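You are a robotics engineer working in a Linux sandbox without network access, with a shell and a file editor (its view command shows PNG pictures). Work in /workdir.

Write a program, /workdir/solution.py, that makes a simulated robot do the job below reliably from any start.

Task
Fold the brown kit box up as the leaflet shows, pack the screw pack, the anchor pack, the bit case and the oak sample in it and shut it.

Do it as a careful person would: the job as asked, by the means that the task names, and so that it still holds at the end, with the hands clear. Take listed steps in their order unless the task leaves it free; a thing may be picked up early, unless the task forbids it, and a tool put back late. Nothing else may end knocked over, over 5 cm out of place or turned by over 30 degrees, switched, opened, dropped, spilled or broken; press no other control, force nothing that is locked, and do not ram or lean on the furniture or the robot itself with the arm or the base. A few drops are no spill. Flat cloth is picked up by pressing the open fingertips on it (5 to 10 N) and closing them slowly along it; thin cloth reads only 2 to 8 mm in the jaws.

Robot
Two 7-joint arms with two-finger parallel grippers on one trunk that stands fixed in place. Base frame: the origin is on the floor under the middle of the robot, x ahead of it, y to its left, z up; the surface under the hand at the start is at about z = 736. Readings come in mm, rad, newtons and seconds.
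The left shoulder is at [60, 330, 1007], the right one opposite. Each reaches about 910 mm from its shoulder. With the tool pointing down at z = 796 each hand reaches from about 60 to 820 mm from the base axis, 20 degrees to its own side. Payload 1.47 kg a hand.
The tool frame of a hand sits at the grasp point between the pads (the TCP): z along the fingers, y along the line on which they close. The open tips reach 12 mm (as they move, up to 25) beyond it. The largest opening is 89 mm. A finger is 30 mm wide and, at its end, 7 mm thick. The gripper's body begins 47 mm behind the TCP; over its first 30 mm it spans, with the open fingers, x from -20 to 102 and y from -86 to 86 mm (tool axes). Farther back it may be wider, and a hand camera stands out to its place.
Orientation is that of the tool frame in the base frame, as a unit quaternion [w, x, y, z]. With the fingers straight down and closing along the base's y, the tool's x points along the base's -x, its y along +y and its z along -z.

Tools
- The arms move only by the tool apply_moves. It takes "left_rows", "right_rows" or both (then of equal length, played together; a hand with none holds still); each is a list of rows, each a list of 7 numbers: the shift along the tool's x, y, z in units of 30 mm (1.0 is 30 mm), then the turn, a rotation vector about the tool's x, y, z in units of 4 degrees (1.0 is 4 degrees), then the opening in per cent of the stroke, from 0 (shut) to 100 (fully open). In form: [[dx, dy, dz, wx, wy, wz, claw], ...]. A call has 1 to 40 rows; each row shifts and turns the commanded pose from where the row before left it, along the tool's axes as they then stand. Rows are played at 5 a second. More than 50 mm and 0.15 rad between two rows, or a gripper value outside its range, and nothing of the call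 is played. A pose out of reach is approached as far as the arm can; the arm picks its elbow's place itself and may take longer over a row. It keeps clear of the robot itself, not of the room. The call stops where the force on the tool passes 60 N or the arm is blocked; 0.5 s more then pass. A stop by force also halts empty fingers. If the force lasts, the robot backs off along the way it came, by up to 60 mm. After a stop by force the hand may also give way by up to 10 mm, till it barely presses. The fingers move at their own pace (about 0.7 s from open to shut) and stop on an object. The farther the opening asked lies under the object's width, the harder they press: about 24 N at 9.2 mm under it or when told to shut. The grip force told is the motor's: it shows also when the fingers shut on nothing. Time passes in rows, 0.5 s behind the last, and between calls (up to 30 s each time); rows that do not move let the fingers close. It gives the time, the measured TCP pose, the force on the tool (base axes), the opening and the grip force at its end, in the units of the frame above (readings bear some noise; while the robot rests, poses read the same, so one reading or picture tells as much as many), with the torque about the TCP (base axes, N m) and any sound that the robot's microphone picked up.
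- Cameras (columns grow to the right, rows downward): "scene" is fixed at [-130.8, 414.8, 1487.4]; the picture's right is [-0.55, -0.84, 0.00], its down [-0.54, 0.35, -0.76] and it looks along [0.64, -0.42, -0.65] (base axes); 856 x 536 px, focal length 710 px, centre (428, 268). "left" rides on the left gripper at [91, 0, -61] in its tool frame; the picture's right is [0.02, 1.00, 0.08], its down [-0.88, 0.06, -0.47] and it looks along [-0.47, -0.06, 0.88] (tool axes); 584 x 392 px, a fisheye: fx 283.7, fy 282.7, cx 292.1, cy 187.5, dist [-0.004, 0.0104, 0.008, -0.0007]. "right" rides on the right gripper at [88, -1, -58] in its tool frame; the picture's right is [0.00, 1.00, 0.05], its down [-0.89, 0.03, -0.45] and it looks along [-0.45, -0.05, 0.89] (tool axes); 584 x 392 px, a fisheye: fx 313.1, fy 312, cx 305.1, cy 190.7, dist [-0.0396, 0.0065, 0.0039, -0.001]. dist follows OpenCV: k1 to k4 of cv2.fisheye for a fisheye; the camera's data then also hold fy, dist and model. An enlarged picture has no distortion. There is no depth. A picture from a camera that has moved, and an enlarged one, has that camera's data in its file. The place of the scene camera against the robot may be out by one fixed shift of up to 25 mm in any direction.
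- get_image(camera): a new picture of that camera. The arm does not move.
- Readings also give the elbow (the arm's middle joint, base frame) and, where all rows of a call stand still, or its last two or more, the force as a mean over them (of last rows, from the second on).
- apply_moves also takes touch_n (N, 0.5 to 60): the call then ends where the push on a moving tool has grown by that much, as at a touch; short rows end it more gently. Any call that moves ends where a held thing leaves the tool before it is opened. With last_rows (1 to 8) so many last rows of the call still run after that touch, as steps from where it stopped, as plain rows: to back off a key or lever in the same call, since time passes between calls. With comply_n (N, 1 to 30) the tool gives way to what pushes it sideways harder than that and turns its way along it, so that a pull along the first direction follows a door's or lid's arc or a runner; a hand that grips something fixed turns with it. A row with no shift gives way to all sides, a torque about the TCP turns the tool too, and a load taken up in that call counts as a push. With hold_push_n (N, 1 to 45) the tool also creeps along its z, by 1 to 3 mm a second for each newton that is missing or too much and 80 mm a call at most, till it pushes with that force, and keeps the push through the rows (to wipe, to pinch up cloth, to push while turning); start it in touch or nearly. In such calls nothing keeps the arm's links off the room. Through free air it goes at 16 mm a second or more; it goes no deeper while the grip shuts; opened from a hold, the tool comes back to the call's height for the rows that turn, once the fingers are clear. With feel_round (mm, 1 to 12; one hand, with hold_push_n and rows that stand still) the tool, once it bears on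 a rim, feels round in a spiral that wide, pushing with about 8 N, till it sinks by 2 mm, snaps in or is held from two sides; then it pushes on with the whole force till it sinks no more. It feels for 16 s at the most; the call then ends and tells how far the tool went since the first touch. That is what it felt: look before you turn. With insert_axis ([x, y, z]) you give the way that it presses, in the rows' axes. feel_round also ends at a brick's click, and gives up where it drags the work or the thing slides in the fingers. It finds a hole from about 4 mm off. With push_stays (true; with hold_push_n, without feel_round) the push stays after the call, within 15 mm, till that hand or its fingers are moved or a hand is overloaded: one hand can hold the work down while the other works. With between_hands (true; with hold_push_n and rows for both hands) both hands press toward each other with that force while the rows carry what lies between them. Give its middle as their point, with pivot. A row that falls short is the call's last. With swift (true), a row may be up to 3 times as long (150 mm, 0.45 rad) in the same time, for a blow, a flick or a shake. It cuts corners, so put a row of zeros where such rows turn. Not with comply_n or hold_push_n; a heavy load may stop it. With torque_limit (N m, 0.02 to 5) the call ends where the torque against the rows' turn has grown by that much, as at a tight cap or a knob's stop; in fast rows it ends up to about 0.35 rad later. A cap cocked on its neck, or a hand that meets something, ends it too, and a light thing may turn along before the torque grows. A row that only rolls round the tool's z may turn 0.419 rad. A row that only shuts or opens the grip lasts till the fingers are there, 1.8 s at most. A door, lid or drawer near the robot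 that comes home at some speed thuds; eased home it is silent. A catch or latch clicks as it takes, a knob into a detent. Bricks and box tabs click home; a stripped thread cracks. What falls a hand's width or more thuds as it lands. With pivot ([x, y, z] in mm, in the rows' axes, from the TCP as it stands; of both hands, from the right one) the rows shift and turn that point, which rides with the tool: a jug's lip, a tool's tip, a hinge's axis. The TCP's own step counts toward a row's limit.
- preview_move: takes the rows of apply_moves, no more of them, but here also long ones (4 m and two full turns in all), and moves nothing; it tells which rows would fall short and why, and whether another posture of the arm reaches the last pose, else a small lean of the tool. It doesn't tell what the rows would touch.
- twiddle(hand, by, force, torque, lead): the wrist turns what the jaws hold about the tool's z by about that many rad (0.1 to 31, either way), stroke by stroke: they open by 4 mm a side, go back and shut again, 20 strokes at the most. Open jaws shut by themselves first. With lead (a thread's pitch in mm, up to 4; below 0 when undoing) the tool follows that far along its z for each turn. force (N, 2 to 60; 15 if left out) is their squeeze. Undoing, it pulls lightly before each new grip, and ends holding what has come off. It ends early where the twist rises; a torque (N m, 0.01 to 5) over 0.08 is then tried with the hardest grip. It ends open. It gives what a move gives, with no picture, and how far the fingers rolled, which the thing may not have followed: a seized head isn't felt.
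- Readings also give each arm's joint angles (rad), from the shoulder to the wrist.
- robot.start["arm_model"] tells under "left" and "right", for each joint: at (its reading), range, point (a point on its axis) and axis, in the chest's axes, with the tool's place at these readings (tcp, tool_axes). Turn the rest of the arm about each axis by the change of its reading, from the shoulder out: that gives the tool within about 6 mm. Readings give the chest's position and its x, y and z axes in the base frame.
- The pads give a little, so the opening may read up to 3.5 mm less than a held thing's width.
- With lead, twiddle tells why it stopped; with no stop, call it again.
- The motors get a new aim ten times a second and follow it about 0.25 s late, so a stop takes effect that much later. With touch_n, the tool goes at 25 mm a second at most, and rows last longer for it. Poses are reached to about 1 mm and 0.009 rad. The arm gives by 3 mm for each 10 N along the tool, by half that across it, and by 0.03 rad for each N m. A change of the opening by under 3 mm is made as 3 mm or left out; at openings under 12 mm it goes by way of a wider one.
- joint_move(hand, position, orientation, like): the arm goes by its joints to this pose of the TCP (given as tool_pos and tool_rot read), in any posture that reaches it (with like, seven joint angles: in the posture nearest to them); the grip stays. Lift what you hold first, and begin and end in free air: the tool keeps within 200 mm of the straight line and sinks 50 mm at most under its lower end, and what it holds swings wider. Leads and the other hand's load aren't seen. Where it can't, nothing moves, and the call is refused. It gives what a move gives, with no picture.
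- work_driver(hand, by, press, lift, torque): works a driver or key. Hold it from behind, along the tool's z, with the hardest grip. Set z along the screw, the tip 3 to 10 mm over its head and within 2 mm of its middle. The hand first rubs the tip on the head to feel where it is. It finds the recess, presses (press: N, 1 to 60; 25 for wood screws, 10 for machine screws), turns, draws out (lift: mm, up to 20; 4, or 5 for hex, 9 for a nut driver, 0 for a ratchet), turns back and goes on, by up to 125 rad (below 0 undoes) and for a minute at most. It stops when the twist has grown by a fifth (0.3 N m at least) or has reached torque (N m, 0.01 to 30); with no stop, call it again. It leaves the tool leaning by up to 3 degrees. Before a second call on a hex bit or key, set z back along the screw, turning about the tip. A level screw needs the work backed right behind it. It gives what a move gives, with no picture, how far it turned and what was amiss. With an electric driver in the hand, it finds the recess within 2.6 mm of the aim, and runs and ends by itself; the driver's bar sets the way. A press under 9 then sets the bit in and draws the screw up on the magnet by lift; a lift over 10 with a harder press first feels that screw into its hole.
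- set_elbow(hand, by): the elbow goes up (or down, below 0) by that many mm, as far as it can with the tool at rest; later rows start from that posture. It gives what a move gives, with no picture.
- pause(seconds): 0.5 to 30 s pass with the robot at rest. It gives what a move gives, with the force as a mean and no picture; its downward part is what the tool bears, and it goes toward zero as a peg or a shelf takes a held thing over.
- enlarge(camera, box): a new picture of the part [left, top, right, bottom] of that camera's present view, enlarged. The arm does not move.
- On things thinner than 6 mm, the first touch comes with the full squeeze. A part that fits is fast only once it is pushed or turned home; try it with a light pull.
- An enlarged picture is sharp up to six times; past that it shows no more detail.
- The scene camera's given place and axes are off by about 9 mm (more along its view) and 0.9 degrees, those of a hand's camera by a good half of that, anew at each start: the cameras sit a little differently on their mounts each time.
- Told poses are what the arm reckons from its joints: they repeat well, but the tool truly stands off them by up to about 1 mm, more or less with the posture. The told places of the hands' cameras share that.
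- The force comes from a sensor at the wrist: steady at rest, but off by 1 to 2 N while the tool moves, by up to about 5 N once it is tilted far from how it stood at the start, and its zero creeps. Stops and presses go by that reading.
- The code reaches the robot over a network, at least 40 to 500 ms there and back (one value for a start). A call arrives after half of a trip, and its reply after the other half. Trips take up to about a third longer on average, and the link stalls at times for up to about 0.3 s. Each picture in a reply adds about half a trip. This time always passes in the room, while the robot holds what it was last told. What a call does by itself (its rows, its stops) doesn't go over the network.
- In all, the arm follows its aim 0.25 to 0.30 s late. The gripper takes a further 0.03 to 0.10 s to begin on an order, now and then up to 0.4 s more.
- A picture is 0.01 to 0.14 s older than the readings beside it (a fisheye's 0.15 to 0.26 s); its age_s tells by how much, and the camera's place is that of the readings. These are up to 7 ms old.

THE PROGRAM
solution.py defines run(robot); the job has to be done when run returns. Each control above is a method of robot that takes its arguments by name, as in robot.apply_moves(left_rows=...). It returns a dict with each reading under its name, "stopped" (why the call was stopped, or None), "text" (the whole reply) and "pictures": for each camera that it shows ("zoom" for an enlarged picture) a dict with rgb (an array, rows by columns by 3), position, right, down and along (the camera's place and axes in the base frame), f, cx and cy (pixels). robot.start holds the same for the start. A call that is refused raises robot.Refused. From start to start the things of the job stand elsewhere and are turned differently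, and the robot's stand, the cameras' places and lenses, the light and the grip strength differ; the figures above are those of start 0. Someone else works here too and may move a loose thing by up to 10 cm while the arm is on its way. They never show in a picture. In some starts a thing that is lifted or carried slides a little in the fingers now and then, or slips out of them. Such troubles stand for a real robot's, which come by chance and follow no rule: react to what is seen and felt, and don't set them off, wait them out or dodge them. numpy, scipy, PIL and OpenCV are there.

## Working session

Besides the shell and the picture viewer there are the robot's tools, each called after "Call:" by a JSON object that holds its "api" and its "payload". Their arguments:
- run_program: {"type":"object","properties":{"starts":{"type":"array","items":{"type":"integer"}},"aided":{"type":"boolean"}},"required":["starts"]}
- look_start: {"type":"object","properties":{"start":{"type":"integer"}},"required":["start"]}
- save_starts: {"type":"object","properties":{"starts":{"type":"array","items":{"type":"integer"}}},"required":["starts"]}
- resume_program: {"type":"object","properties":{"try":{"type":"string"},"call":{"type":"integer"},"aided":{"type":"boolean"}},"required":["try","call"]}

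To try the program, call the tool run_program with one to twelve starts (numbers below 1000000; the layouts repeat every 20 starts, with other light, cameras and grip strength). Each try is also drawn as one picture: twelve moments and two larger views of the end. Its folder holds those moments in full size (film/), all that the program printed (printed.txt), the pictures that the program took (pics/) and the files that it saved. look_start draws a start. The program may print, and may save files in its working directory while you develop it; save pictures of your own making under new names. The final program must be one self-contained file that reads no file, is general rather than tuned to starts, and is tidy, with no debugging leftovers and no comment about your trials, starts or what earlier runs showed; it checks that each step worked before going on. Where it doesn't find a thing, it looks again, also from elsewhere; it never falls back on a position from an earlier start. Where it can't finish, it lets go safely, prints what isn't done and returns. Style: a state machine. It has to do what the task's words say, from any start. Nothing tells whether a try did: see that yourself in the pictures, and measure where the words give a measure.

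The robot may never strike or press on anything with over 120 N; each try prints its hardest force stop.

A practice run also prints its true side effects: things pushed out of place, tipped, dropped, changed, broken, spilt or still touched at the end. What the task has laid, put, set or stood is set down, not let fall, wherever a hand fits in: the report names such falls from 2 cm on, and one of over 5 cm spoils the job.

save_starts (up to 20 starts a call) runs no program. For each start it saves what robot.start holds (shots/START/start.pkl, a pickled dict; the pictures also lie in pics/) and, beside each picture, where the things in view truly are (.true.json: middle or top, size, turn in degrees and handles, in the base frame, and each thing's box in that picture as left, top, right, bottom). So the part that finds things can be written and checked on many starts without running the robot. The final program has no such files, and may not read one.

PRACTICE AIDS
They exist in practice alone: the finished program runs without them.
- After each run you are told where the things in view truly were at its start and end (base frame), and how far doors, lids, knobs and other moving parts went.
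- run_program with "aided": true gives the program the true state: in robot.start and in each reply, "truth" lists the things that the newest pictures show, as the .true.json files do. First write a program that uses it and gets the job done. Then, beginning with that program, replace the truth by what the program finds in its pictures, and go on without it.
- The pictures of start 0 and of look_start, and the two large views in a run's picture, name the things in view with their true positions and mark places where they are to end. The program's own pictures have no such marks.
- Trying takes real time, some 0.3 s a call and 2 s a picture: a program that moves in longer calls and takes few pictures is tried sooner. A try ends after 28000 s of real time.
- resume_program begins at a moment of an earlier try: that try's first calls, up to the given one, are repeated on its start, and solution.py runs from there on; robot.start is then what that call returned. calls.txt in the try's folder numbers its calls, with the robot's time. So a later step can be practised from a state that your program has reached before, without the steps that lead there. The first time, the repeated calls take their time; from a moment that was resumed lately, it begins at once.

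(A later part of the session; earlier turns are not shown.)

Call:
{"api": "run_program", "payload": {"starts": [260,262,263,264,266,267,269,275,276,279], "aided": true}}

```text
start 260: the program ran to its end; ended at 821 s after 430 calls; force stops 0; side effects: none; picture: runs/070_start260/film.png
truly, at the start (base frame, mm): brown kit box middle [477.0, 32.0, 738.0], turned 141.0 degrees; screw pack middle [778.0, -273.0, 745.0], turned 60.0 degrees; brown kit box inside top [476.0, 31.0, 739.0], turned 141.0 degrees; anchor pack middle [453.0, 421.0, 746.0], turned -161.0 degrees; bit case middle [550.0, 312.0, 746.0], turned 163.0 degrees; oak sample middle [588.0, -276.0, 745.0], turned -9.0 degrees; brown kit box left back ear middle [513.0, -134.0, 738.0], turned to 0.0 degrees (shut 90.0, open 0.0); brown kit box back wall middle [410.0, -50.0, 738.0], turned to -0.0 degrees (shut 90.0, open 0.0); brown kit box left lid wing middle [439.0, -208.0, 738.0], turned to 0.0 degrees (shut 90.0, open 0.0); brown kit box left side middle [580.0, -53.0, 738.0], turned to 0.0 degrees (shut 90.0, open 0.0); brown kit box right front ear middle [442.0, 198.0, 738.0], turned to -0.0 degrees (shut 90.0, open 0.0); brown kit box lid middle [346.0, -127.0, 738.0], turned to -0.0 degrees (shut 90.0, open 0.0); brown kit box right side middle [374.0, 116.0, 738.0], turned to 0.0 degrees (shut 90.0, open 0.0); brown kit box inner wall middle [582.0, 160.0, 738.0], turned to -0.0 degrees (shut 90.0, open 0.0); brown kit box wall top middle [563.0, 137.0, 738.0], turned to -0.0 degrees (shut 90.0, open 0.0); brown kit box front wall middle [544.0, 114.0, 738.0], turned to -0.0 degrees (shut 90.0, open 0.0)
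truly, at the end (base frame, mm): brown kit box wall top middle [450.0, 139.0, 792.0], turned to 87.4 degrees (shut 90.0, open 0.0); brown kit box back wall middle [453.0, -16.0, 765.0], turned to 88.5 degrees (shut 90.0, open 0.0); brown kit box front wall middle [450.0, 143.0, 765.0], turned to 89.5 degrees (shut 90.0, open 0.0); brown kit box inner wall middle [450.0, 136.0, 765.0], turned to 91.9 degrees (shut 90.0, open 0.0); brown kit box lid flap middle [450.0, 131.0, 766.0], turned to 87.3 degrees (shut 90.0, open 0.0); brown kit box lid middle [451.0, 57.0, 790.0], turned to 92.6 degrees (shut 90.0, open 0.0); brown kit box left side middle [558.0, 66.0, 765.0], turned to 89.4 degrees (shut 90.0, open 0.0); brown kit box right side middle [345.0, 61.0, 765.0], turned to 89.6 degrees (shut 90.0, open 0.0)
truly, parts that move: brown kit box left back ear turns from 90 (shut) to 0 (open) degrees: 0 at the start, -0.9 to 157.6 on the way, 89.5 at the end; brown kit box back wall turns from 90 (shut) to 0 (open) degrees: -0 at the start, -0 to 90.5 on the way, 88.5 at the end; brown kit box left lid wing turns from 90 (shut) to 0 (open) degrees: 0 at the start, 0 to 169.2 on the way, 92.8 at the end; brown kit box left side turns from 90 (shut) to 0 (open) degrees: 0 at the start, 0 to 134.6 on the way, 89.4 at the end; brown kit box right front ear turns from 90 (shut) to 0 (open) degrees: -0 at the start, -0.4 to 152.2 on the way, 89.6 at the end; brown kit box lid turns from 90 (shut) to 0 (open) degrees: -0 at the start, -0.7 to 92.6 on the way, 92.6 at the end; brown kit box right side turns from 90 (shut) to 0 (open) degrees: 0 at the start, 0 to 134.3 on the way, 89.6 at the end; brown kit box inner wall turns from 90 (shut) to 0 (open) degrees: -0 at the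 start, -0.9 to 109.9 on the way, 91.9 at the end

start 262: the program ran to its end; ended at 705 s after 384 calls; force stops 0; side effects: none; picture: runs/070_start262/film.png
truly, at the start (base frame, mm): brown kit box middle [498.0, 156.0, 748.0], turned -167.0 degrees; screw pack middle [618.0, -263.0, 756.0], turned -82.0 degrees; brown kit box inside top [498.0, 155.0, 749.0], turned -167.0 degrees; anchor pack middle [641.0, 471.0, 756.0], turned -150.0 degrees; bit case middle [451.0, -201.0, 754.0], turned 8.0 degrees; oak sample middle [553.0, 408.0, 755.0], turned -153.0 degrees; brown kit box inner wall middle [463.0, 308.0, 748.0], turned to -0.0 degrees (shut 90.0, open 0.0); brown kit box wall top middle [469.0, 284.0, 748.0], turned to -0.0 degrees (shut 90.0, open 0.0); brown kit box front wall middle [474.0, 259.0, 748.0], turned to -0.0 degrees (shut 90.0, open 0.0); brown kit box right front ear middle [345.0, 234.0, 748.0], turned to -0.0 degrees (shut 90.0, open 0.0); brown kit box left front ear middle [601.0, 293.0, 748.0], turned to -0.0 degrees (shut 90.0, open 0.0); brown kit box right lid wing middle [426.0, -73.0, 748.0], turned to 0.0 degrees (shut 90.0, open 0.0); brown kit box right back ear middle [394.0, 25.0, 748.0], turned to 0.0 degrees (shut 90.0, open 0.0); brown kit box right side middle [370.0, 127.0, 748.0], turned to 0.0 degrees (shut 90.0, open 0.0); brown kit box left side middle [626.0, 186.0, 748.0], turned to 0.0 degrees (shut 90.0, open 0.0); brown kit box lid middle [544.0, -43.0, 748.0], turned to 0.0 degrees (shut 90.0, open 0.0)
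truly, at the end (base frame, mm): brown kit box wall top middle [476.0, 238.0, 792.0], turned to 88.4 degrees (shut 90.0, open 0.0); brown kit box back wall middle [484.0, 75.0, 770.0], turned to 87.2 degrees (shut 90.0, open 0.0); brown kit box front wall middle [476.0, 241.0, 770.0], turned to 89.3 degrees (shut 90.0, open 0.0); brown kit box inner wall middle [476.0, 234.0, 771.0], turned to 90.6 degrees (shut 90.0, open 0.0); brown kit box lid flap middle [476.0, 229.0, 771.0], turned to 85.4 degrees (shut 90.0, open 0.0); brown kit box lid middle [480.0, 151.0, 790.0], turned to 94.2 degrees (shut 90.0, open 0.0); brown kit box right lid wing middle [375.0, 148.0, 774.0], turned to 89.2 degrees (shut 90.0, open 0.0); brown kit box left side middle [589.0, 163.0, 770.0], turned to 89.4 degrees (shut 90.0, open 0.0); brown kit box right side middle [371.0, 153.0, 770.0], turned to 89.4 degrees (shut 90.0, open 0.0); leaflet middle [864.0, 50.0, 879.0], turned -104.0 degrees
truly, parts that move: brown kit box inner wall turns from 90 (shut) to 0 (open) degrees: -0 at the start, -0.4 to 108.4 on the way, 90.6 at the end; brown kit box wall top turns from 90 (shut) to 0 (open) degrees: -0 at the start, -0.8 to 98.4 on the way, 88.4 at the end; brown kit box front wall turns from 90 (shut) to 0 (open) degrees: -0 at the start, -0 to 90.6 on the way, 89.3 at the end; brown kit box right front ear turns from 90 (shut) to 0 (open) degrees: -0 at the start, -0.4 to 149.6 on the way, 89.6 at the end; brown kit box left front ear turns from 90 (shut) to 0 (open) degrees: -0 at the start, -0 to 150.2 on the way, 89.6 at the end; brown kit box right lid wing turns from 90 (shut) to 0 (open) degrees: 0 at the start, -1.2 to 164.1 on the way, 89.2 at the end; brown kit box right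 back ear turns from 90 (shut) to 0 (open) degrees: 0 at the start, -0.4 to 158.1 on the way, 89.3 at the end; brown kit box right side turns from 90 (shut) to 0 (open) degrees: 0 at the start, 0 to 134.3 on the way, 89.4 at the end

start 263: the program ran to its end; ended at 787 s after 461 calls; force stops 0; side effects: none; picture: runs/070_start263/film.png
truly, at the start (base frame, mm): brown kit box middle [486.0, 91.0, 748.0], turned -168.0 degrees; screw pack middle [857.0, -294.0, 755.0], turned 70.0 degrees; brown kit box inside top [486.0, 89.0, 749.0], turned -168.0 degrees; anchor pack middle [483.0, 365.0, 756.0], turned -35.0 degrees; bit case middle [579.0, -437.0, 754.0], turned -143.0 degrees; oak sample middle [514.0, 510.0, 755.0], turned 24.0 degrees; brown kit box inner wall middle [453.0, 245.0, 748.0], turned to 0.0 degrees (shut 90.0, open 0.0); brown kit box wall top middle [458.0, 221.0, 748.0], turned to -0.0 degrees (shut 90.0, open 0.0); brown kit box front wall middle [463.0, 196.0, 748.0], turned to -0.0 degrees (shut 90.0, open 0.0); brown kit box left front ear middle [586.0, 226.0, 748.0], turned to -0.0 degrees (shut 90.0, open 0.0); brown kit box right front ear middle [339.0, 173.0, 748.0], turned to -0.0 degrees (shut 90.0, open 0.0); brown kit box left side middle [609.0, 117.0, 748.0], turned to 0.0 degrees (shut 90.0, open 0.0); brown kit box right lid wing middle [415.0, -139.0, 748.0], turned to 0.0 degrees (shut 90.0, open 0.0); brown kit box right side middle [362.0, 65.0, 748.0], turned to 0.0 degrees (shut 90.0, open 0.0); brown kit box lid middle [529.0, -112.0, 748.0], turned to 0.0 degrees (shut 90.0, open 0.0); brown kit box right back ear middle [384.0, -39.0, 748.0], turned to 0.0 degrees (shut 90.0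, open 0.0)
truly, at the end (base frame, mm): brown kit box inside top [483.0, 87.0, 749.0], turned -179.0 degrees; brown kit box wall top middle [482.0, 170.0, 793.0], turned to 88.6 degrees (shut 90.0, open 0.0); brown kit box front wall middle [482.0, 173.0, 770.0], turned to 89.3 degrees (shut 90.0, open 0.0); brown kit box back wall middle [484.0, 3.0, 770.0], turned to 87.2 degrees (shut 90.0, open 0.0); brown kit box inner wall middle [482.0, 166.0, 771.0], turned to 90.5 degrees (shut 90.0, open 0.0); brown kit box lid flap middle [482.0, 161.0, 770.0], turned to 85.2 degrees (shut 90.0, open 0.0); brown kit box lid middle [483.0, 82.0, 790.0], turned to 94.4 degrees (shut 90.0, open 0.0); brown kit box right lid wing middle [383.0, 83.0, 773.0], turned to 88.2 degrees (shut 90.0, open 0.0); brown kit box left lid wing middle [583.0, 85.0, 773.0], turned to 88.3 degrees (shut 90.0, open 0.0); brown kit box right side middle [379.0, 87.0, 770.0], turned to 89.5 degrees (shut 90.0, open 0.0); brown kit box left side middle [587.0, 90.0, 770.0], turned to 89.4 degrees (shut 90.0, open 0.0)
truly, parts that move: brown kit box inner wall turns from 90 (shut) to 0 (open) degrees: 0 at the start, -1.2 to 109.3 on the way, 90.5 at the end; brown kit box wall top turns from 90 (shut) to 0 (open) degrees: -0 at the start, -1.6 to 98.4 on the way, 88.6 at the end; brown kit box front wall turns from 90 (shut) to 0 (open) degrees: -0 at the start, -0 to 90.6 on the way, 89.3 at the end; brown kit box left front ear turns from 90 (shut) to 0 (open) degrees: -0 at the start, -2.1 to 149.6 on the way, 89.6 at the end; brown kit box right front ear turns from 90 (shut) to 0 (open) degrees: -0 at the start, -0 to 151 on the way, 89.6 at the end; brown kit box left side turns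 from 90 (shut) to 0 (open) degrees: 0 at the start, 0 to 135.3 on the way, 89.4 at the end; brown kit box right lid wing turns from 90 (shut) to 0 (open) degrees: 0 at the start, -0.5 to 163.8 on the way, 88.2 at the end; brown kit box right side turns from 90 (shut) to 0 (open) degrees: 0 at the start, 0 to 133.8 on the way, 89.5 at the end

start 264: the program ran to its end; ended at 937 s after 469 calls; force stops 0; side effects: none; picture: runs/070_start264/film.png
truly, at the start (base frame, mm): brown kit box middle [631.0, -71.0, 748.0], turned 3.0 degrees; screw pack middle [603.0, -355.0, 756.0], turned -3.0 degrees; brown kit box inside top [631.0, -70.0, 749.0], turned 3.0 degrees; anchor pack middle [503.0, -345.0, 756.0], turned 78.0 degrees; bit case middle [512.0, 363.0, 755.0], turned 66.0 degrees; oak sample middle [887.0, 219.0, 755.0], turned 4.0 degrees; brown kit box left front ear middle [512.0, -177.0, 748.0], turned to -0.0 degrees (shut 90.0, open 0.0); brown kit box inner wall middle [638.0, -226.0, 748.0], turned to -0.0 degrees (shut 90.0, open 0.0); brown kit box wall top middle [637.0, -198.0, 748.0], turned to -0.0 degrees (shut 90.0, open 0.0); brown kit box front wall middle [636.0, -170.0, 748.0], turned to -0.0 degrees (shut 90.0, open 0.0); brown kit box left side middle [508.0, -77.0, 748.0], turned to 0.0 degrees (shut 90.0, open 0.0); brown kit box right front ear middle [759.0, -165.0, 748.0], turned to -0.0 degrees (shut 90.0, open 0.0); brown kit box left lid wing middle [509.0, 120.0, 748.0], turned to 0.0 degrees (shut 90.0, open 0.0); brown kit box left back ear middle [503.0, 22.0, 748.0], turned to 0.0 degrees (shut 90.0, open 0.0); brown kit box back wall middle [627.0, 28.0, 748.0], turned to -0.0 degrees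 (shut 90.0, open 0.0); brown kit box right side middle [755.0, -66.0, 748.0], turned to 0.0 degrees (shut 90.0, open 0.0)
truly, at the end (base frame, mm): brown kit box wall top middle [517.0, -178.0, 797.0], turned to 88.0 degrees (shut 90.0, open 0.0); brown kit box front wall middle [517.0, -182.0, 773.0], turned to 89.4 degrees (shut 90.0, open 0.0); brown kit box lid flap middle [516.0, -170.0, 779.0], turned to 87.7 degrees (shut 90.0, open 0.0); brown kit box back wall middle [516.0, -31.0, 773.0], turned to 87.3 degrees (shut 90.0, open 0.0); brown kit box inner wall middle [516.0, -175.0, 773.0], turned to 91.2 degrees (shut 90.0, open 0.0); brown kit box lid middle [516.0, -100.0, 798.0], turned to 91.8 degrees (shut 90.0, open 0.0); brown kit box right lid wing middle [611.0, -102.0, 779.0], turned to 88.5 degrees (shut 90.0, open 0.0); brown kit box right side middle [615.0, -106.0, 773.0], turned to 89.2 degrees (shut 90.0, open 0.0); brown kit box left side middle [417.0, -107.0, 773.0], turned to 89.1 degrees (shut 90.0, open 0.0)
truly, parts that move: brown kit box left front ear turns from 90 (shut) to 0 (open) degrees: -0 at the start, -0 to 151.3 on the way, 89.6 at the end; brown kit box inner wall turns from 90 (shut) to 0 (open) degrees: -0 at the start, -1 to 109.7 on the way, 91.2 at the end; brown kit box wall top turns from 90 (shut) to 0 (open) degrees: -0 at the start, -1.3 to 98.4 on the way, 88 at the end; brown kit box front wall turns from 90 (shut) to 0 (open) degrees: -0 at the start, -0 to 90.5 on the way, 89.4 at the end; brown kit box left side turns from 90 (shut) to 0 (open) degrees: 0 at the start, 0 to 133.3 on the way, 89.1 at the end; brown kit box right front ear turns from 90 (shut) to 0 (open) degrees: -0 at the start,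 -0.5 to 149.2 on the way, 89.6 at the end; brown kit box left lid wing turns from 90 (shut) to 0 (open) degrees: 0 at the start, 0 to 169.2 on the way, 92.7 at the end; brown kit box left back ear turns from 90 (shut) to 0 (open) degrees: 0 at the start, 0 to 156.4 on the way, 89.4 at the end

start 266: the program ran to its end; ended at 744 s after 396 calls; force stops 0; side effects: none; picture: runs/070_start266/film.png
truly, at the start (base frame, mm): brown kit box middle [442.0, 105.0, 751.0], turned 156.0 degrees; screw pack middle [453.0, -406.0, 758.0], turned 65.0 degrees; brown kit box inside top [441.0, 104.0, 753.0], turned 156.0 degrees; anchor pack middle [479.0, 351.0, 759.0], turned -14.0 degrees; bit case middle [378.0, -266.0, 759.0], turned 27.0 degrees; oak sample middle [591.0, 391.0, 759.0], turned -157.0 degrees; brown kit box front wall middle [482.0, 194.0, 751.0], turned to -0.0 degrees (shut 90.0, open 0.0); brown kit box wall top middle [493.0, 219.0, 751.0], turned to -0.0 degrees (shut 90.0, open 0.0); brown kit box right front ear middle [360.0, 253.0, 751.0], turned to -0.0 degrees (shut 90.0, open 0.0); brown kit box inner wall middle [504.0, 243.0, 751.0], turned to -0.0 degrees (shut 90.0, open 0.0); brown kit box left lid wing middle [476.0, -122.0, 751.0], turned to 0.0 degrees (shut 90.0, open 0.0); brown kit box right side middle [318.0, 161.0, 751.0], turned to 0.0 degrees (shut 90.0, open 0.0); brown kit box lid flap middle [327.0, -148.0, 751.0], turned to 0.0 degrees (shut 90.0, open 0.0); brown kit box lid middle [363.0, -68.0, 751.0], turned to -0.0 degrees (shut 90.0, open 0.0); brown kit box left back ear middle [525.0, -39.0, 751.0], turned to 0.0 degrees (shut 90.0, open 0.0); brown kit box back wall middle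 [401.0, 16.0, 751.0], turned to -0.0 degrees (shut 90.0, open 0.0)
truly, at the end (base frame, mm): brown kit box middle [425.0, 83.0, 751.0], turned -179.0 degrees; brown kit box wall top middle [424.0, 153.0, 799.0], turned to 89.4 degrees (shut 90.0, open 0.0); brown kit box front wall middle [424.0, 157.0, 776.0], turned to 89.4 degrees (shut 90.0, open 0.0); brown kit box back wall middle [427.0, 9.0, 775.0], turned to 87.5 degrees (shut 90.0, open 0.0); brown kit box inner wall middle [424.0, 150.0, 776.0], turned to 89.7 degrees (shut 90.0, open 0.0); brown kit box lid flap middle [424.0, 145.0, 775.0], turned to 85.4 degrees (shut 90.0, open 0.0); brown kit box lid middle [425.0, 76.0, 797.0], turned to 94.3 degrees (shut 90.0, open 0.0); brown kit box right lid wing middle [320.0, 76.0, 779.0], turned to 93.6 degrees (shut 90.0, open 0.0); brown kit box right side middle [314.0, 81.0, 775.0], turned to 89.5 degrees (shut 90.0, open 0.0); brown kit box left side middle [537.0, 85.0, 775.0], turned to 89.5 degrees (shut 90.0, open 0.0)
truly, parts that move: brown kit box front wall turns from 90 (shut) to 0 (open) degrees: -0 at the start, -0 to 90.5 on the way, 89.4 at the end; brown kit box wall top turns from 90 (shut) to 0 (open) degrees: -0 at the start, -0.9 to 98.6 on the way, 89.4 at the end; brown kit box right front ear turns from 90 (shut) to 0 (open) degrees: -0 at the start, -1.6 to 152.1 on the way, 89.6 at the end; brown kit box inner wall turns from 90 (shut) to 0 (open) degrees: -0 at the start, -0.6 to 98.6 on the way, 89.7 at the end; brown kit box left lid wing turns from 90 (shut) to 0 (open) degrees: 0 at the start, 0 to 166.1 on the way, 90.4 at the end; brown kit box right side turns from 90 (shut) to 0 (open) degrees: 0 at the start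, 0 to 135.1 on the way, 89.5 at the end; brown kit box lid flap turns from 90 (shut) to 0 (open) degrees: 0 at the start, -0.8 to 105.3 on the way, 85.4 at the end; brown kit box lid turns from 90 (shut) to 0 (open) degrees: -0 at the start, -0.3 to 94.3 on the way, 94.3 at the end

start 267: the program ran to its end; ended at 670 s after 400 calls; force stops 1, the hardest at 60 N; side effects: none; picture: runs/070_start267/film.png
truly, at the start (base frame, mm): brown kit box middle [412.0, 17.0, 749.0], turned -174.0 degrees; screw pack middle [368.0, 461.0, 756.0], turned 68.0 degrees; brown kit box inside top [412.0, 15.0, 751.0], turned -174.0 degrees; anchor pack middle [508.0, -349.0, 757.0], turned 48.0 degrees; bit case middle [779.0, -264.0, 756.0], turned -19.0 degrees; oak sample middle [351.0, 278.0, 757.0], turned 75.0 degrees; brown kit box back wall middle [422.0, -85.0, 749.0], turned to -0.0 degrees (shut 90.0, open 0.0); brown kit box lid middle [431.0, -182.0, 749.0], turned to 0.0 degrees (shut 90.0, open 0.0); brown kit box left lid wing middle [545.0, -173.0, 749.0], turned to 0.0 degrees (shut 90.0, open 0.0); brown kit box left back ear middle [545.0, -72.0, 749.0], turned to 0.0 degrees (shut 90.0, open 0.0); brown kit box right lid wing middle [318.0, -195.0, 749.0], turned to 0.0 degrees (shut 90.0, open 0.0); brown kit box lid flap middle [440.0, -274.0, 749.0], turned to 0.0 degrees (shut 90.0, open 0.0); brown kit box right back ear middle [298.0, -96.0, 749.0], turned to 0.0 degrees (shut 90.0, open 0.0); brown kit box left side middle [536.0, 29.0, 749.0], turned to 0.0 degrees (shut 90.0, open 0.0); brown kit box right side middle [288.0, 5.0, 749.0], turned to 0.0 degrees (shut 90.0, open 0.0); brown kit box inner wall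 middle [397.0, 171.0, 749.0], turned to 0.0 degrees (shut 90.0, open 0.0)
truly, at the end (base frame, mm): brown kit box wall top middle [441.0, 120.0, 795.0], turned to 89.7 degrees (shut 90.0, open 0.0); brown kit box front wall middle [440.0, 123.0, 772.0], turned to 89.4 degrees (shut 90.0, open 0.0); brown kit box inner wall middle [441.0, 116.0, 773.0], turned to 89.4 degrees (shut 90.0, open 0.0); brown kit box back wall middle [444.0, -37.0, 772.0], turned to 87.3 degrees (shut 90.0, open 0.0); brown kit box lid flap middle [441.0, 112.0, 773.0], turned to 85.5 degrees (shut 90.0, open 0.0); brown kit box lid middle [443.0, 37.0, 793.0], turned to 94.1 degrees (shut 90.0, open 0.0); brown kit box right side middle [341.0, 41.0, 772.0], turned to 89.4 degrees (shut 90.0, open 0.0); brown kit box left lid wing middle [539.0, 41.0, 776.0], turned to 89.6 degrees (shut 90.0, open 0.0); brown kit box left side middle [544.0, 46.0, 772.0], turned to 89.4 degrees (shut 90.0, open 0.0); leaflet middle [799.0, 119.0, 880.0], turned -76.0 degrees
truly, parts that move: brown kit box back wall turns from 90 (shut) to 0 (open) degrees: -0 at the start, -0 to 90.6 on the way, 87.3 at the end; brown kit box lid turns from 90 (shut) to 0 (open) degrees: 0 at the start, -0.6 to 94.1 on the way, 94.1 at the end; brown kit box left lid wing turns from 90 (shut) to 0 (open) degrees: 0 at the start, 0 to 168 on the way, 89.6 at the end; brown kit box left back ear turns from 90 (shut) to 0 (open) degrees: 0 at the start, -0.7 to 157.8 on the way, 89.4 at the end; brown kit box right lid wing turns from 90 (shut) to 0 (open) degrees: 0 at the start, 0 to 168.2 on the way, 89.9 at the end; brown kit box lid flap turns from 90 (shut) to 0 (open) degrees: 0 at the start, -0.4 to 105.5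 on the way, 85.5 at the end; brown kit box right back ear turns from 90 (shut) to 0 (open) degrees: 0 at the start, -0.3 to 158.3 on the way, 89.4 at the end; brown kit box left side turns from 90 (shut) to 0 (open) degrees: 0 at the start, 0 to 134.5 on the way, 89.4 at the end

start 269: the program ran to its end; ended at 733 s after 414 calls; force stops 0; side effects: none; picture: runs/070_start269/film.png
truly, at the start (base frame, mm): brown kit box middle [612.0, 43.0, 751.0], turned 171.0 degrees; screw pack middle [568.0, -360.0, 759.0], turned -109.0 degrees; brown kit box inside top [611.0, 41.0, 753.0], turned 171.0 degrees; anchor pack middle [488.0, 306.0, 758.0], turned 123.0 degrees; bit case middle [734.0, -392.0, 758.0], turned -176.0 degrees; oak sample middle [679.0, 296.0, 759.0], turned -111.0 degrees; brown kit box lid flap middle [567.0, -235.0, 751.0], turned to 0.0 degrees (shut 90.0, open 0.0); brown kit box lid middle [581.0, -147.0, 751.0], turned to 0.0 degrees (shut 90.0, open 0.0); brown kit box right lid wing middle [467.0, -131.0, 751.0], turned to 0.0 degrees (shut 90.0, open 0.0); brown kit box back wall middle [596.0, -54.0, 751.0], turned to -0.0 degrees (shut 90.0, open 0.0); brown kit box left lid wing middle [694.0, -168.0, 751.0], turned to 0.0 degrees (shut 90.0, open 0.0); brown kit box right back ear middle [472.0, -34.0, 751.0], turned to 0.0 degrees (shut 90.0, open 0.0); brown kit box left back ear middle [720.0, -74.0, 751.0], turned to 0.0 degrees (shut 90.0, open 0.0); brown kit box right front ear middle [504.0, 163.0, 751.0], turned to -0.0 degrees (shut 90.0, open 0.0); brown kit box right side middle [488.0, 63.0, 751.0], turned to 0.0 degrees (shut 90.0, open 0.0); brown kit box left side middle [735.0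, 23.0, 751.0], turned to 0.0 degrees (shut 90.0, open 0.0)
truly, at the end (base frame, mm): brown kit box wall top middle [528.0, 182.0, 798.0], turned to 90.1 degrees (shut 90.0, open 0.0); brown kit box front wall middle [528.0, 186.0, 775.0], turned to 89.4 degrees (shut 90.0, open 0.0); brown kit box back wall middle [529.0, 34.0, 775.0], turned to 87.4 degrees (shut 90.0, open 0.0); brown kit box inner wall middle [528.0, 179.0, 775.0], turned to 89.0 degrees (shut 90.0, open 0.0); brown kit box lid flap middle [528.0, 174.0, 777.0], turned to 86.0 degrees (shut 90.0, open 0.0); brown kit box lid middle [529.0, 103.0, 797.0], turned to 93.6 degrees (shut 90.0, open 0.0); brown kit box right lid wing middle [431.0, 105.0, 779.0], turned to 91.1 degrees (shut 90.0, open 0.0); brown kit box right side middle [427.0, 110.0, 775.0], turned to 91.5 degrees (shut 90.0, open 0.0); brown kit box left side middle [631.0, 111.0, 775.0], turned to 89.3 degrees (shut 90.0, open 0.0)
truly, parts that move: brown kit box lid flap turns from 90 (shut) to 0 (open) degrees: 0 at the start, -1.3 to 105.4 on the way, 86 at the end; brown kit box lid turns from 90 (shut) to 0 (open) degrees: 0 at the start, -0.4 to 93.6 on the way, 93.6 at the end; brown kit box right lid wing turns from 90 (shut) to 0 (open) degrees: 0 at the start, -0.6 to 167.8 on the way, 91.1 at the end; brown kit box back wall turns from 90 (shut) to 0 (open) degrees: -0 at the start, -0 to 90.6 on the way, 87.4 at the end; brown kit box left lid wing turns from 90 (shut) to 0 (open) degrees: 0 at the start, 0 to 166.8 on the way, 90.4 at the end; brown kit box right back ear turns from 90 (shut) to 0 (open) degrees: 0 at the start, -0.1 to 158 on the way, 89.5 at the end; brown kit box left back ear turns from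 90 (shut) to 0 (open) degrees: 0 at the start, -0.5 to 157.3 on the way, 89.4 at the end; brown kit box right front ear turns from 90 (shut) to 0 (open) degrees: -0 at the start, -0 to 151.4 on the way, 89.6 at the end

start 275: the program ran to its end; ended at 722 s after 362 calls; force stops 0; side effects: none; picture: runs/070_start275/film.png
truly, at the start (base frame, mm): brown kit box middle [496.0, 125.0, 736.0], turned -169.0 degrees; screw pack middle [578.0, 429.0, 744.0], turned -114.0 degrees; brown kit box inside top [496.0, 123.0, 738.0], turned -169.0 degrees; anchor pack middle [559.0, 605.0, 744.0], turned 2.0 degrees; bit case middle [356.0, -214.0, 744.0], turned 88.0 degrees; oak sample middle [529.0, -341.0, 744.0], turned -179.0 degrees; brown kit box right lid wing middle [419.0, -98.0, 736.0], turned to 0.0 degrees (shut 90.0, open 0.0); brown kit box lid middle [535.0, -72.0, 736.0], turned to 0.0 degrees (shut 90.0, open 0.0); brown kit box lid flap middle [553.0, -164.0, 736.0], turned to 0.0 degrees (shut 90.0, open 0.0); brown kit box right front ear middle [349.0, 203.0, 736.0], turned to -0.0 degrees (shut 90.0, open 0.0); brown kit box right back ear middle [389.0, -1.0, 736.0], turned to 0.0 degrees (shut 90.0, open 0.0); brown kit box inner wall middle [465.0, 281.0, 736.0], turned to -0.0 degrees (shut 90.0, open 0.0); brown kit box wall top middle [470.0, 254.0, 736.0], turned to -0.0 degrees (shut 90.0, open 0.0); brown kit box front wall middle [476.0, 226.0, 736.0], turned to -0.0 degrees (shut 90.0, open 0.0); brown kit box back wall middle [516.0, 24.0, 736.0], turned to -0.0 degrees (shut 90.0, open 0.0); brown kit box right side middle [369.0, 100.0, 736.0], turned to 0.0 degrees (shut 90.0, open 0.0)
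truly, at the end (base frame, mm): brown kit box wall top middle [524.0, 169.0, 786.0], turned to 87.7 degrees (shut 90.0, open 0.0); brown kit box front wall middle [524.0, 173.0, 761.0], turned to 89.4 degrees (shut 90.0, open 0.0); brown kit box inner wall middle [524.0, 165.0, 762.0], turned to 91.5 degrees (shut 90.0, open 0.0); brown kit box back wall middle [524.0, 14.0, 761.0], turned to 87.6 degrees (shut 90.0, open 0.0); brown kit box lid middle [524.0, 87.0, 783.0], turned to 94.7 degrees (shut 90.0, open 0.0); brown kit box left lid wing middle [624.0, 89.0, 764.0], turned to 90.8 degrees (shut 90.0, open 0.0); brown kit box right side middle [419.0, 94.0, 761.0], turned to 89.7 degrees (shut 90.0, open 0.0); brown kit box right lid wing middle [424.0, 89.0, 764.0], turned to 91.2 degrees (shut 90.0, open 0.0); brown kit box left side middle [629.0, 94.0, 761.0], turned to 89.6 degrees (shut 90.0, open 0.0); leaflet middle [822.0, 93.0, 868.0], turned -87.0 degrees
truly, parts that move: brown kit box right lid wing turns from 90 (shut) to 0 (open) degrees: 0 at the start, 0 to 168.1 on the way, 91.2 at the end; brown kit box lid turns from 90 (shut) to 0 (open) degrees: 0 at the start, -0.6 to 94.7 on the way, 94.7 at the end; brown kit box lid flap turns from 90 (shut) to 0 (open) degrees: 0 at the start, -1.4 to 104.6 on the way, 85 at the end; brown kit box right front ear turns from 90 (shut) to 0 (open) degrees: -0 at the start, -0 to 152.3 on the way, 89.6 at the end; brown kit box right back ear turns from 90 (shut) to 0 (open) degrees: 0 at the start, -0.1 to 157.5 on the way, 89.4 at the end; brown kit box inner wall turns from 90 (shut) to 0 (open) degrees: -0 at the start, -0.9 to 109.6 on the way, 91.5 at the end; brown kit box wall top turns from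 90 (shut) to 0 (open) degrees: -0 at the start, -1.2 to 98.5 on the way, 87.7 at the end; brown kit box front wall turns from 90 (shut) to 0 (open) degrees: -0 at the start, -0 to 90.5 on the way, 89.4 at the end

start 276: the program ran to its end; ended at 774 s after 401 calls; force stops 0; side effects: none; picture: runs/070_start276/film.png
truly, at the start (base frame, mm): brown kit box middle [414.0, 149.0, 751.0], turned 174.0 degrees; screw pack middle [674.0, -204.0, 758.0], turned 66.0 degrees; brown kit box inside top [414.0, 147.0, 753.0], turned 174.0 degrees; anchor pack middle [637.0, 389.0, 759.0], turned 37.0 degrees; bit case middle [465.0, -331.0, 758.0], turned -6.0 degrees; oak sample middle [522.0, 517.0, 759.0], turned 113.0 degrees; brown kit box lid flap middle [384.0, -142.0, 751.0], turned to 0.0 degrees (shut 90.0, open 0.0); brown kit box lid middle [394.0, -50.0, 751.0], turned to 0.0 degrees (shut 90.0, open 0.0); brown kit box left lid wing middle [519.0, -66.0, 751.0], turned to 0.0 degrees (shut 90.0, open 0.0); brown kit box wall top middle [428.0, 280.0, 751.0], turned to -0.0 degrees (shut 90.0, open 0.0); brown kit box front wall middle [425.0, 251.0, 751.0], turned to -0.0 degrees (shut 90.0, open 0.0); brown kit box inner wall middle [431.0, 309.0, 751.0], turned to -0.0 degrees (shut 90.0, open 0.0); brown kit box right front ear middle [289.0, 267.0, 751.0], turned to -0.0 degrees (shut 90.0, open 0.0); brown kit box back wall middle [404.0, 47.0, 751.0], turned to -0.0 degrees (shut 90.0, open 0.0); brown kit box right side middle [278.0, 163.0, 751.0], turned to 0.0 degrees (shut 90.0, open 0.0); brown kit box left back ear middle [540.0, 34.0, 751.0], turned to 0.0 degrees (shut 90.0, open 0.0)
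truly, at the end (base frame, mm): brown kit box wall top middle [402.0, 147.0, 803.0], turned to 89.0 degrees (shut 90.0, open 0.0); brown kit box front wall middle [402.0, 150.0, 777.0], turned to 89.4 degrees (shut 90.0, open 0.0); brown kit box back wall middle [408.0, -4.0, 777.0], turned to 87.6 degrees (shut 90.0, open 0.0); brown kit box inner wall middle [402.0, 143.0, 778.0], turned to 90.2 degrees (shut 90.0, open 0.0); brown kit box lid flap middle [402.0, 138.0, 780.0], turned to 86.8 degrees (shut 90.0, open 0.0); brown kit box lid middle [405.0, 66.0, 803.0], turned to 92.9 degrees (shut 90.0, open 0.0); brown kit box right lid wing middle [298.0, 65.0, 782.0], turned to 88.0 degrees (shut 90.0, open 0.0); brown kit box left side middle [516.0, 78.0, 777.0], turned to 89.3 degrees (shut 90.0, open 0.0); brown kit box right side middle [294.0, 69.0, 777.0], turned to 89.4 degrees (shut 90.0, open 0.0); leaflet middle [743.0, 114.0, 882.0], turned -79.0 degrees
truly, parts that move: brown kit box lid flap turns from 90 (shut) to 0 (open) degrees: 0 at the start, -0.6 to 101.8 on the way, 86.8 at the end; brown kit box lid turns from 90 (shut) to 0 (open) degrees: 0 at the start, -0.5 to 92.9 on the way, 92.9 at the end; brown kit box left lid wing turns from 90 (shut) to 0 (open) degrees: 0 at the start, 0 to 171.1 on the way, 93.4 at the end; brown kit box wall top turns from 90 (shut) to 0 (open) degrees: -0 at the start, -1.4 to 98.5 on the way, 89 at the end; brown kit box front wall turns from 90 (shut) to 0 (open) degrees: -0 at the start, -0 to 90.5 on the way, 89.4 at the end; brown kit box inner wall turns from 90 (shut) to 0 (open) degrees: -0 at the start, -1.1 to 111 on the way, 90.2 at the end; brown kit box right front ear turns from 90 (shut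) to 0 (open) degrees: -0 at the start, -0.6 to 149.7 on the way, 89.6 at the end; brown kit box back wall turns from 90 (shut) to 0 (open) degrees: -0 at the start, -0 to 90.5 on the way, 87.6 at the end

start 279: the program ran to its end; ended at 694 s after 385 calls; force stops 0; side effects: none; picture: runs/070_start279/film.png
truly, at the start (base frame, mm): brown kit box middle [410.0, 166.0, 740.0], turned 169.0 degrees; screw pack middle [589.0, 433.0, 748.0], turned -69.0 degrees; brown kit box inside top [410.0, 165.0, 742.0], turned 169.0 degrees; anchor pack middle [465.0, -294.0, 748.0], turned -85.0 degrees; bit case middle [363.0, -195.0, 747.0], turned 153.0 degrees; oak sample middle [589.0, 560.0, 748.0], turned 90.0 degrees; brown kit box inner wall middle [441.0, 327.0, 740.0], turned to -0.0 degrees (shut 90.0, open 0.0); brown kit box wall top middle [436.0, 300.0, 740.0], turned to -0.0 degrees (shut 90.0, open 0.0); brown kit box front wall middle [431.0, 272.0, 740.0], turned to -0.0 degrees (shut 90.0, open 0.0); brown kit box left lid wing middle [485.0, -65.0, 740.0], turned to 0.0 degrees (shut 90.0, open 0.0); brown kit box left front ear middle [556.0, 249.0, 740.0], turned to -0.0 degrees (shut 90.0, open 0.0); brown kit box left back ear middle [515.0, 37.0, 740.0], turned to 0.0 degrees (shut 90.0, open 0.0); brown kit box lid middle [371.0, -40.0, 740.0], turned to 0.0 degrees (shut 90.0, open 0.0); brown kit box right front ear middle [306.0, 297.0, 740.0], turned to -0.0 degrees (shut 90.0, open 0.0); brown kit box lid flap middle [352.0, -136.0, 740.0], turned to 0.0 degrees (shut 90.0, open 0.0); brown kit box back wall middle [390.0, 61.0, 740.0], turned to -0.0 degrees (shut 90.0, open 0.0)
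truly, at the end (base frame, mm): brown kit box inside top [438.0, 179.0, 742.0], turned -179.0 degrees; brown kit box wall top middle [436.0, 261.0, 790.0], turned to 89.2 degrees (shut 90.0, open 0.0); brown kit box front wall middle [436.0, 264.0, 765.0], turned to 89.4 degrees (shut 90.0, open 0.0); brown kit box back wall middle [440.0, 97.0, 765.0], turned to 87.6 degrees (shut 90.0, open 0.0); brown kit box inner wall middle [436.0, 257.0, 766.0], turned to 90.0 degrees (shut 90.0, open 0.0); brown kit box lid flap middle [436.0, 252.0, 766.0], turned to 85.9 degrees (shut 90.0, open 0.0); brown kit box lid middle [438.0, 174.0, 788.0], turned to 93.9 degrees (shut 90.0, open 0.0); brown kit box right lid wing middle [341.0, 175.0, 769.0], turned to 93.0 degrees (shut 90.0, open 0.0); brown kit box right side middle [335.0, 179.0, 765.0], turned to 89.6 degrees (shut 90.0, open 0.0); brown kit box left side middle [541.0, 183.0, 765.0], turned to 89.5 degrees (shut 90.0, open 0.0); leaflet middle [758.0, 128.0, 872.0], turned -90.0 degrees
truly, parts that move: brown kit box inner wall turns from 90 (shut) to 0 (open) degrees: -0 at the start, -0.9 to 106.2 on the way, 90 at the end; brown kit box wall top turns from 90 (shut) to 0 (open) degrees: -0 at the start, -1.3 to 98.3 on the way, 89.2 at the end; brown kit box front wall turns from 90 (shut) to 0 (open) degrees: -0 at the start, -0 to 93.4 on the way, 89.4 at the end; brown kit box left lid wing turns from 90 (shut) to 0 (open) degrees: 0 at the start, 0 to 171.6 on the way, 93.2 at the end; brown kit box left front ear turns from 90 (shut) to 0 (open) degrees: -0 at the start, -0.5 to 152.2 on the way, 89.6 at the end; brown kit box left back ear turns from 90 (shut) to 0 (open) degrees: 0 at the start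, -0.5 to 156.9 on the way, 89.5 at the end; brown kit box lid turns from 90 (shut) to 0 (open) degrees: 0 at the start, -0.7 to 93.9 on the way, 93.9 at the end; brown kit box right front ear turns from 90 (shut) to 0 (open) degrees: -0 at the start, -0.7 to 152.1 on the way, 89.6 at the end
```

```bash
cd /workdir && cat dev/s; dev/s . '^!!|Error|File |REM [^h]|thud' 260; for d in runs/070_*; do echo $d; cat $d/printed.txt; grep -h '== END' $d/log.txt | cut -c1-200; done
```

```text
#!/bin/bash
# dev/s [run number] [grep pattern]: summary of every start of a run
cd /workdir; n=${1:-$(ls runs | tail -1 | cut -c1-3)}; [ "$n" = . ] && n=$(ls runs | tail -1 | cut -c1-3)
for d in runs/${n}_*; do echo "# $d"; grep -E "${2:-^!!|^== END|Error|File }" $d/log.txt | cut -c1-${3:-220} | head -25; done; date
# runs/070_start260
!! TROUBLE pack_bit the bit case slipped from the fingers
# runs/070_start262
# runs/070_start263
!! TROUBLE pack_screw the screw pack slipped from the fingers
# runs/070_start264
!! TROUBLE pack_oak the oak sample was not found
# runs/070_start266
# runs/070_start267
335 lower:7 F [-2.9 -17. 13.9] f[0 0 0] w44 E[0 0 1]0 oak[-3 -16 14]-90/1 REM stopped in row 8 (left hand): the force on the tool passed its limit at 60 N (the readings are from after the stop); the commanded pose is now the mea
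!! TROUBLE pack_oak a move was stopped (stopped in row 8 (left hand): the force on the tool passed its limit at 60 N (the readings are from after the stop); the commanded pose is now the measured one)
# runs/070_start269
286 cruise:11 B [-24.3 379. 220. ] f[0 0 0] w0 E[0 0 0]-0 scr[-31 410 9]50/0 REM heard: thud
!! TROUBLE pack_screw the screw pack slipped from the fingers
# runs/070_start275
# runs/070_start276
# runs/070_start279
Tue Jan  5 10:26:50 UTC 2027
runs/070_start260
== END call 430 t 821 E[0 -2 -1]-0 bw=88 fw=90 iw=91 lbe=89 lf=87 lfe=91 lid=92 llw=93 ls=89 rbe=89 rfe=89 rlw=94 rs=90 wt=87
runs/070_start262
== END call 384 t 705 E[1 0 0]0 bw=86 fw=90 iw=91 lbe=89 lf=86 lfe=91 lid=94 llw=87 ls=89 rbe=89 rfe=90 rlw=90 rs=90 wt=88
runs/070_start263
== END call 461 t 787 E[-2 -1 0]0 bw=86 fw=89 iw=90 lbe=89 lf=85 lfe=90 lid=94 llw=88 ls=89 rbe=90 rfe=89 rlw=88 rs=90 wt=89
runs/070_start264
== END call 469 t 937 E[-1 0 -2]-0 bw=87 fw=90 iw=92 lbe=89 lf=88 lfe=89 lid=92 llw=93 ls=90 rbe=89 rfe=90 rlw=89 rs=88 wt=89
runs/070_start266
== END call 396 t 744 E[0 -1 1]-0 bw=88 fw=90 iw=90 lbe=90 lf=86 lfe=90 lid=94 llw=91 ls=89 rbe=89 rfe=89 rlw=95 rs=90 wt=89
runs/070_start267
== END call 400 t 670 E[0 -2 1]-1 bw=87 fw=90 iw=89 lbe=89 lf=86 lfe=91 lid=94 llw=90 ls=88 rbe=89 rfe=91 rlw=90 rs=90 wt=90
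runs/070_start269
== END call 414 t 733 E[0 0 0]-1 bw=86 fw=90 iw=90 lbe=89 lf=86 lfe=90 lid=94 llw=91 ls=89 rbe=89 rfe=89 rlw=92 rs=92 wt=91
runs/070_start275
== END call 362 t 722 E[0 -1 0]-1 bw=87 fw=90 iw=92 lbe=89 lf=85 lfe=90 lid=95 llw=92 ls=90 rbe=89 rfe=89 rlw=92 rs=90 wt=88
runs/070_start276
== END call 401 t 774 E[1 -2 0]-0 bw=87 fw=90 iw=90 lbe=90 lf=87 lfe=91 lid=92 llw=94 ls=89 rbe=89 rfe=89 rlw=88 rs=90 wt=89
runs/070_start279
== END call 385 t 694 E[0 -2 0]-0 bw=87 fw=89 iw=91 lbe=89 lf=87 lfe=90 lid=93 llw=94 ls=89 rbe=90 rfe=91 rlw=94 rs=90 wt=90
```

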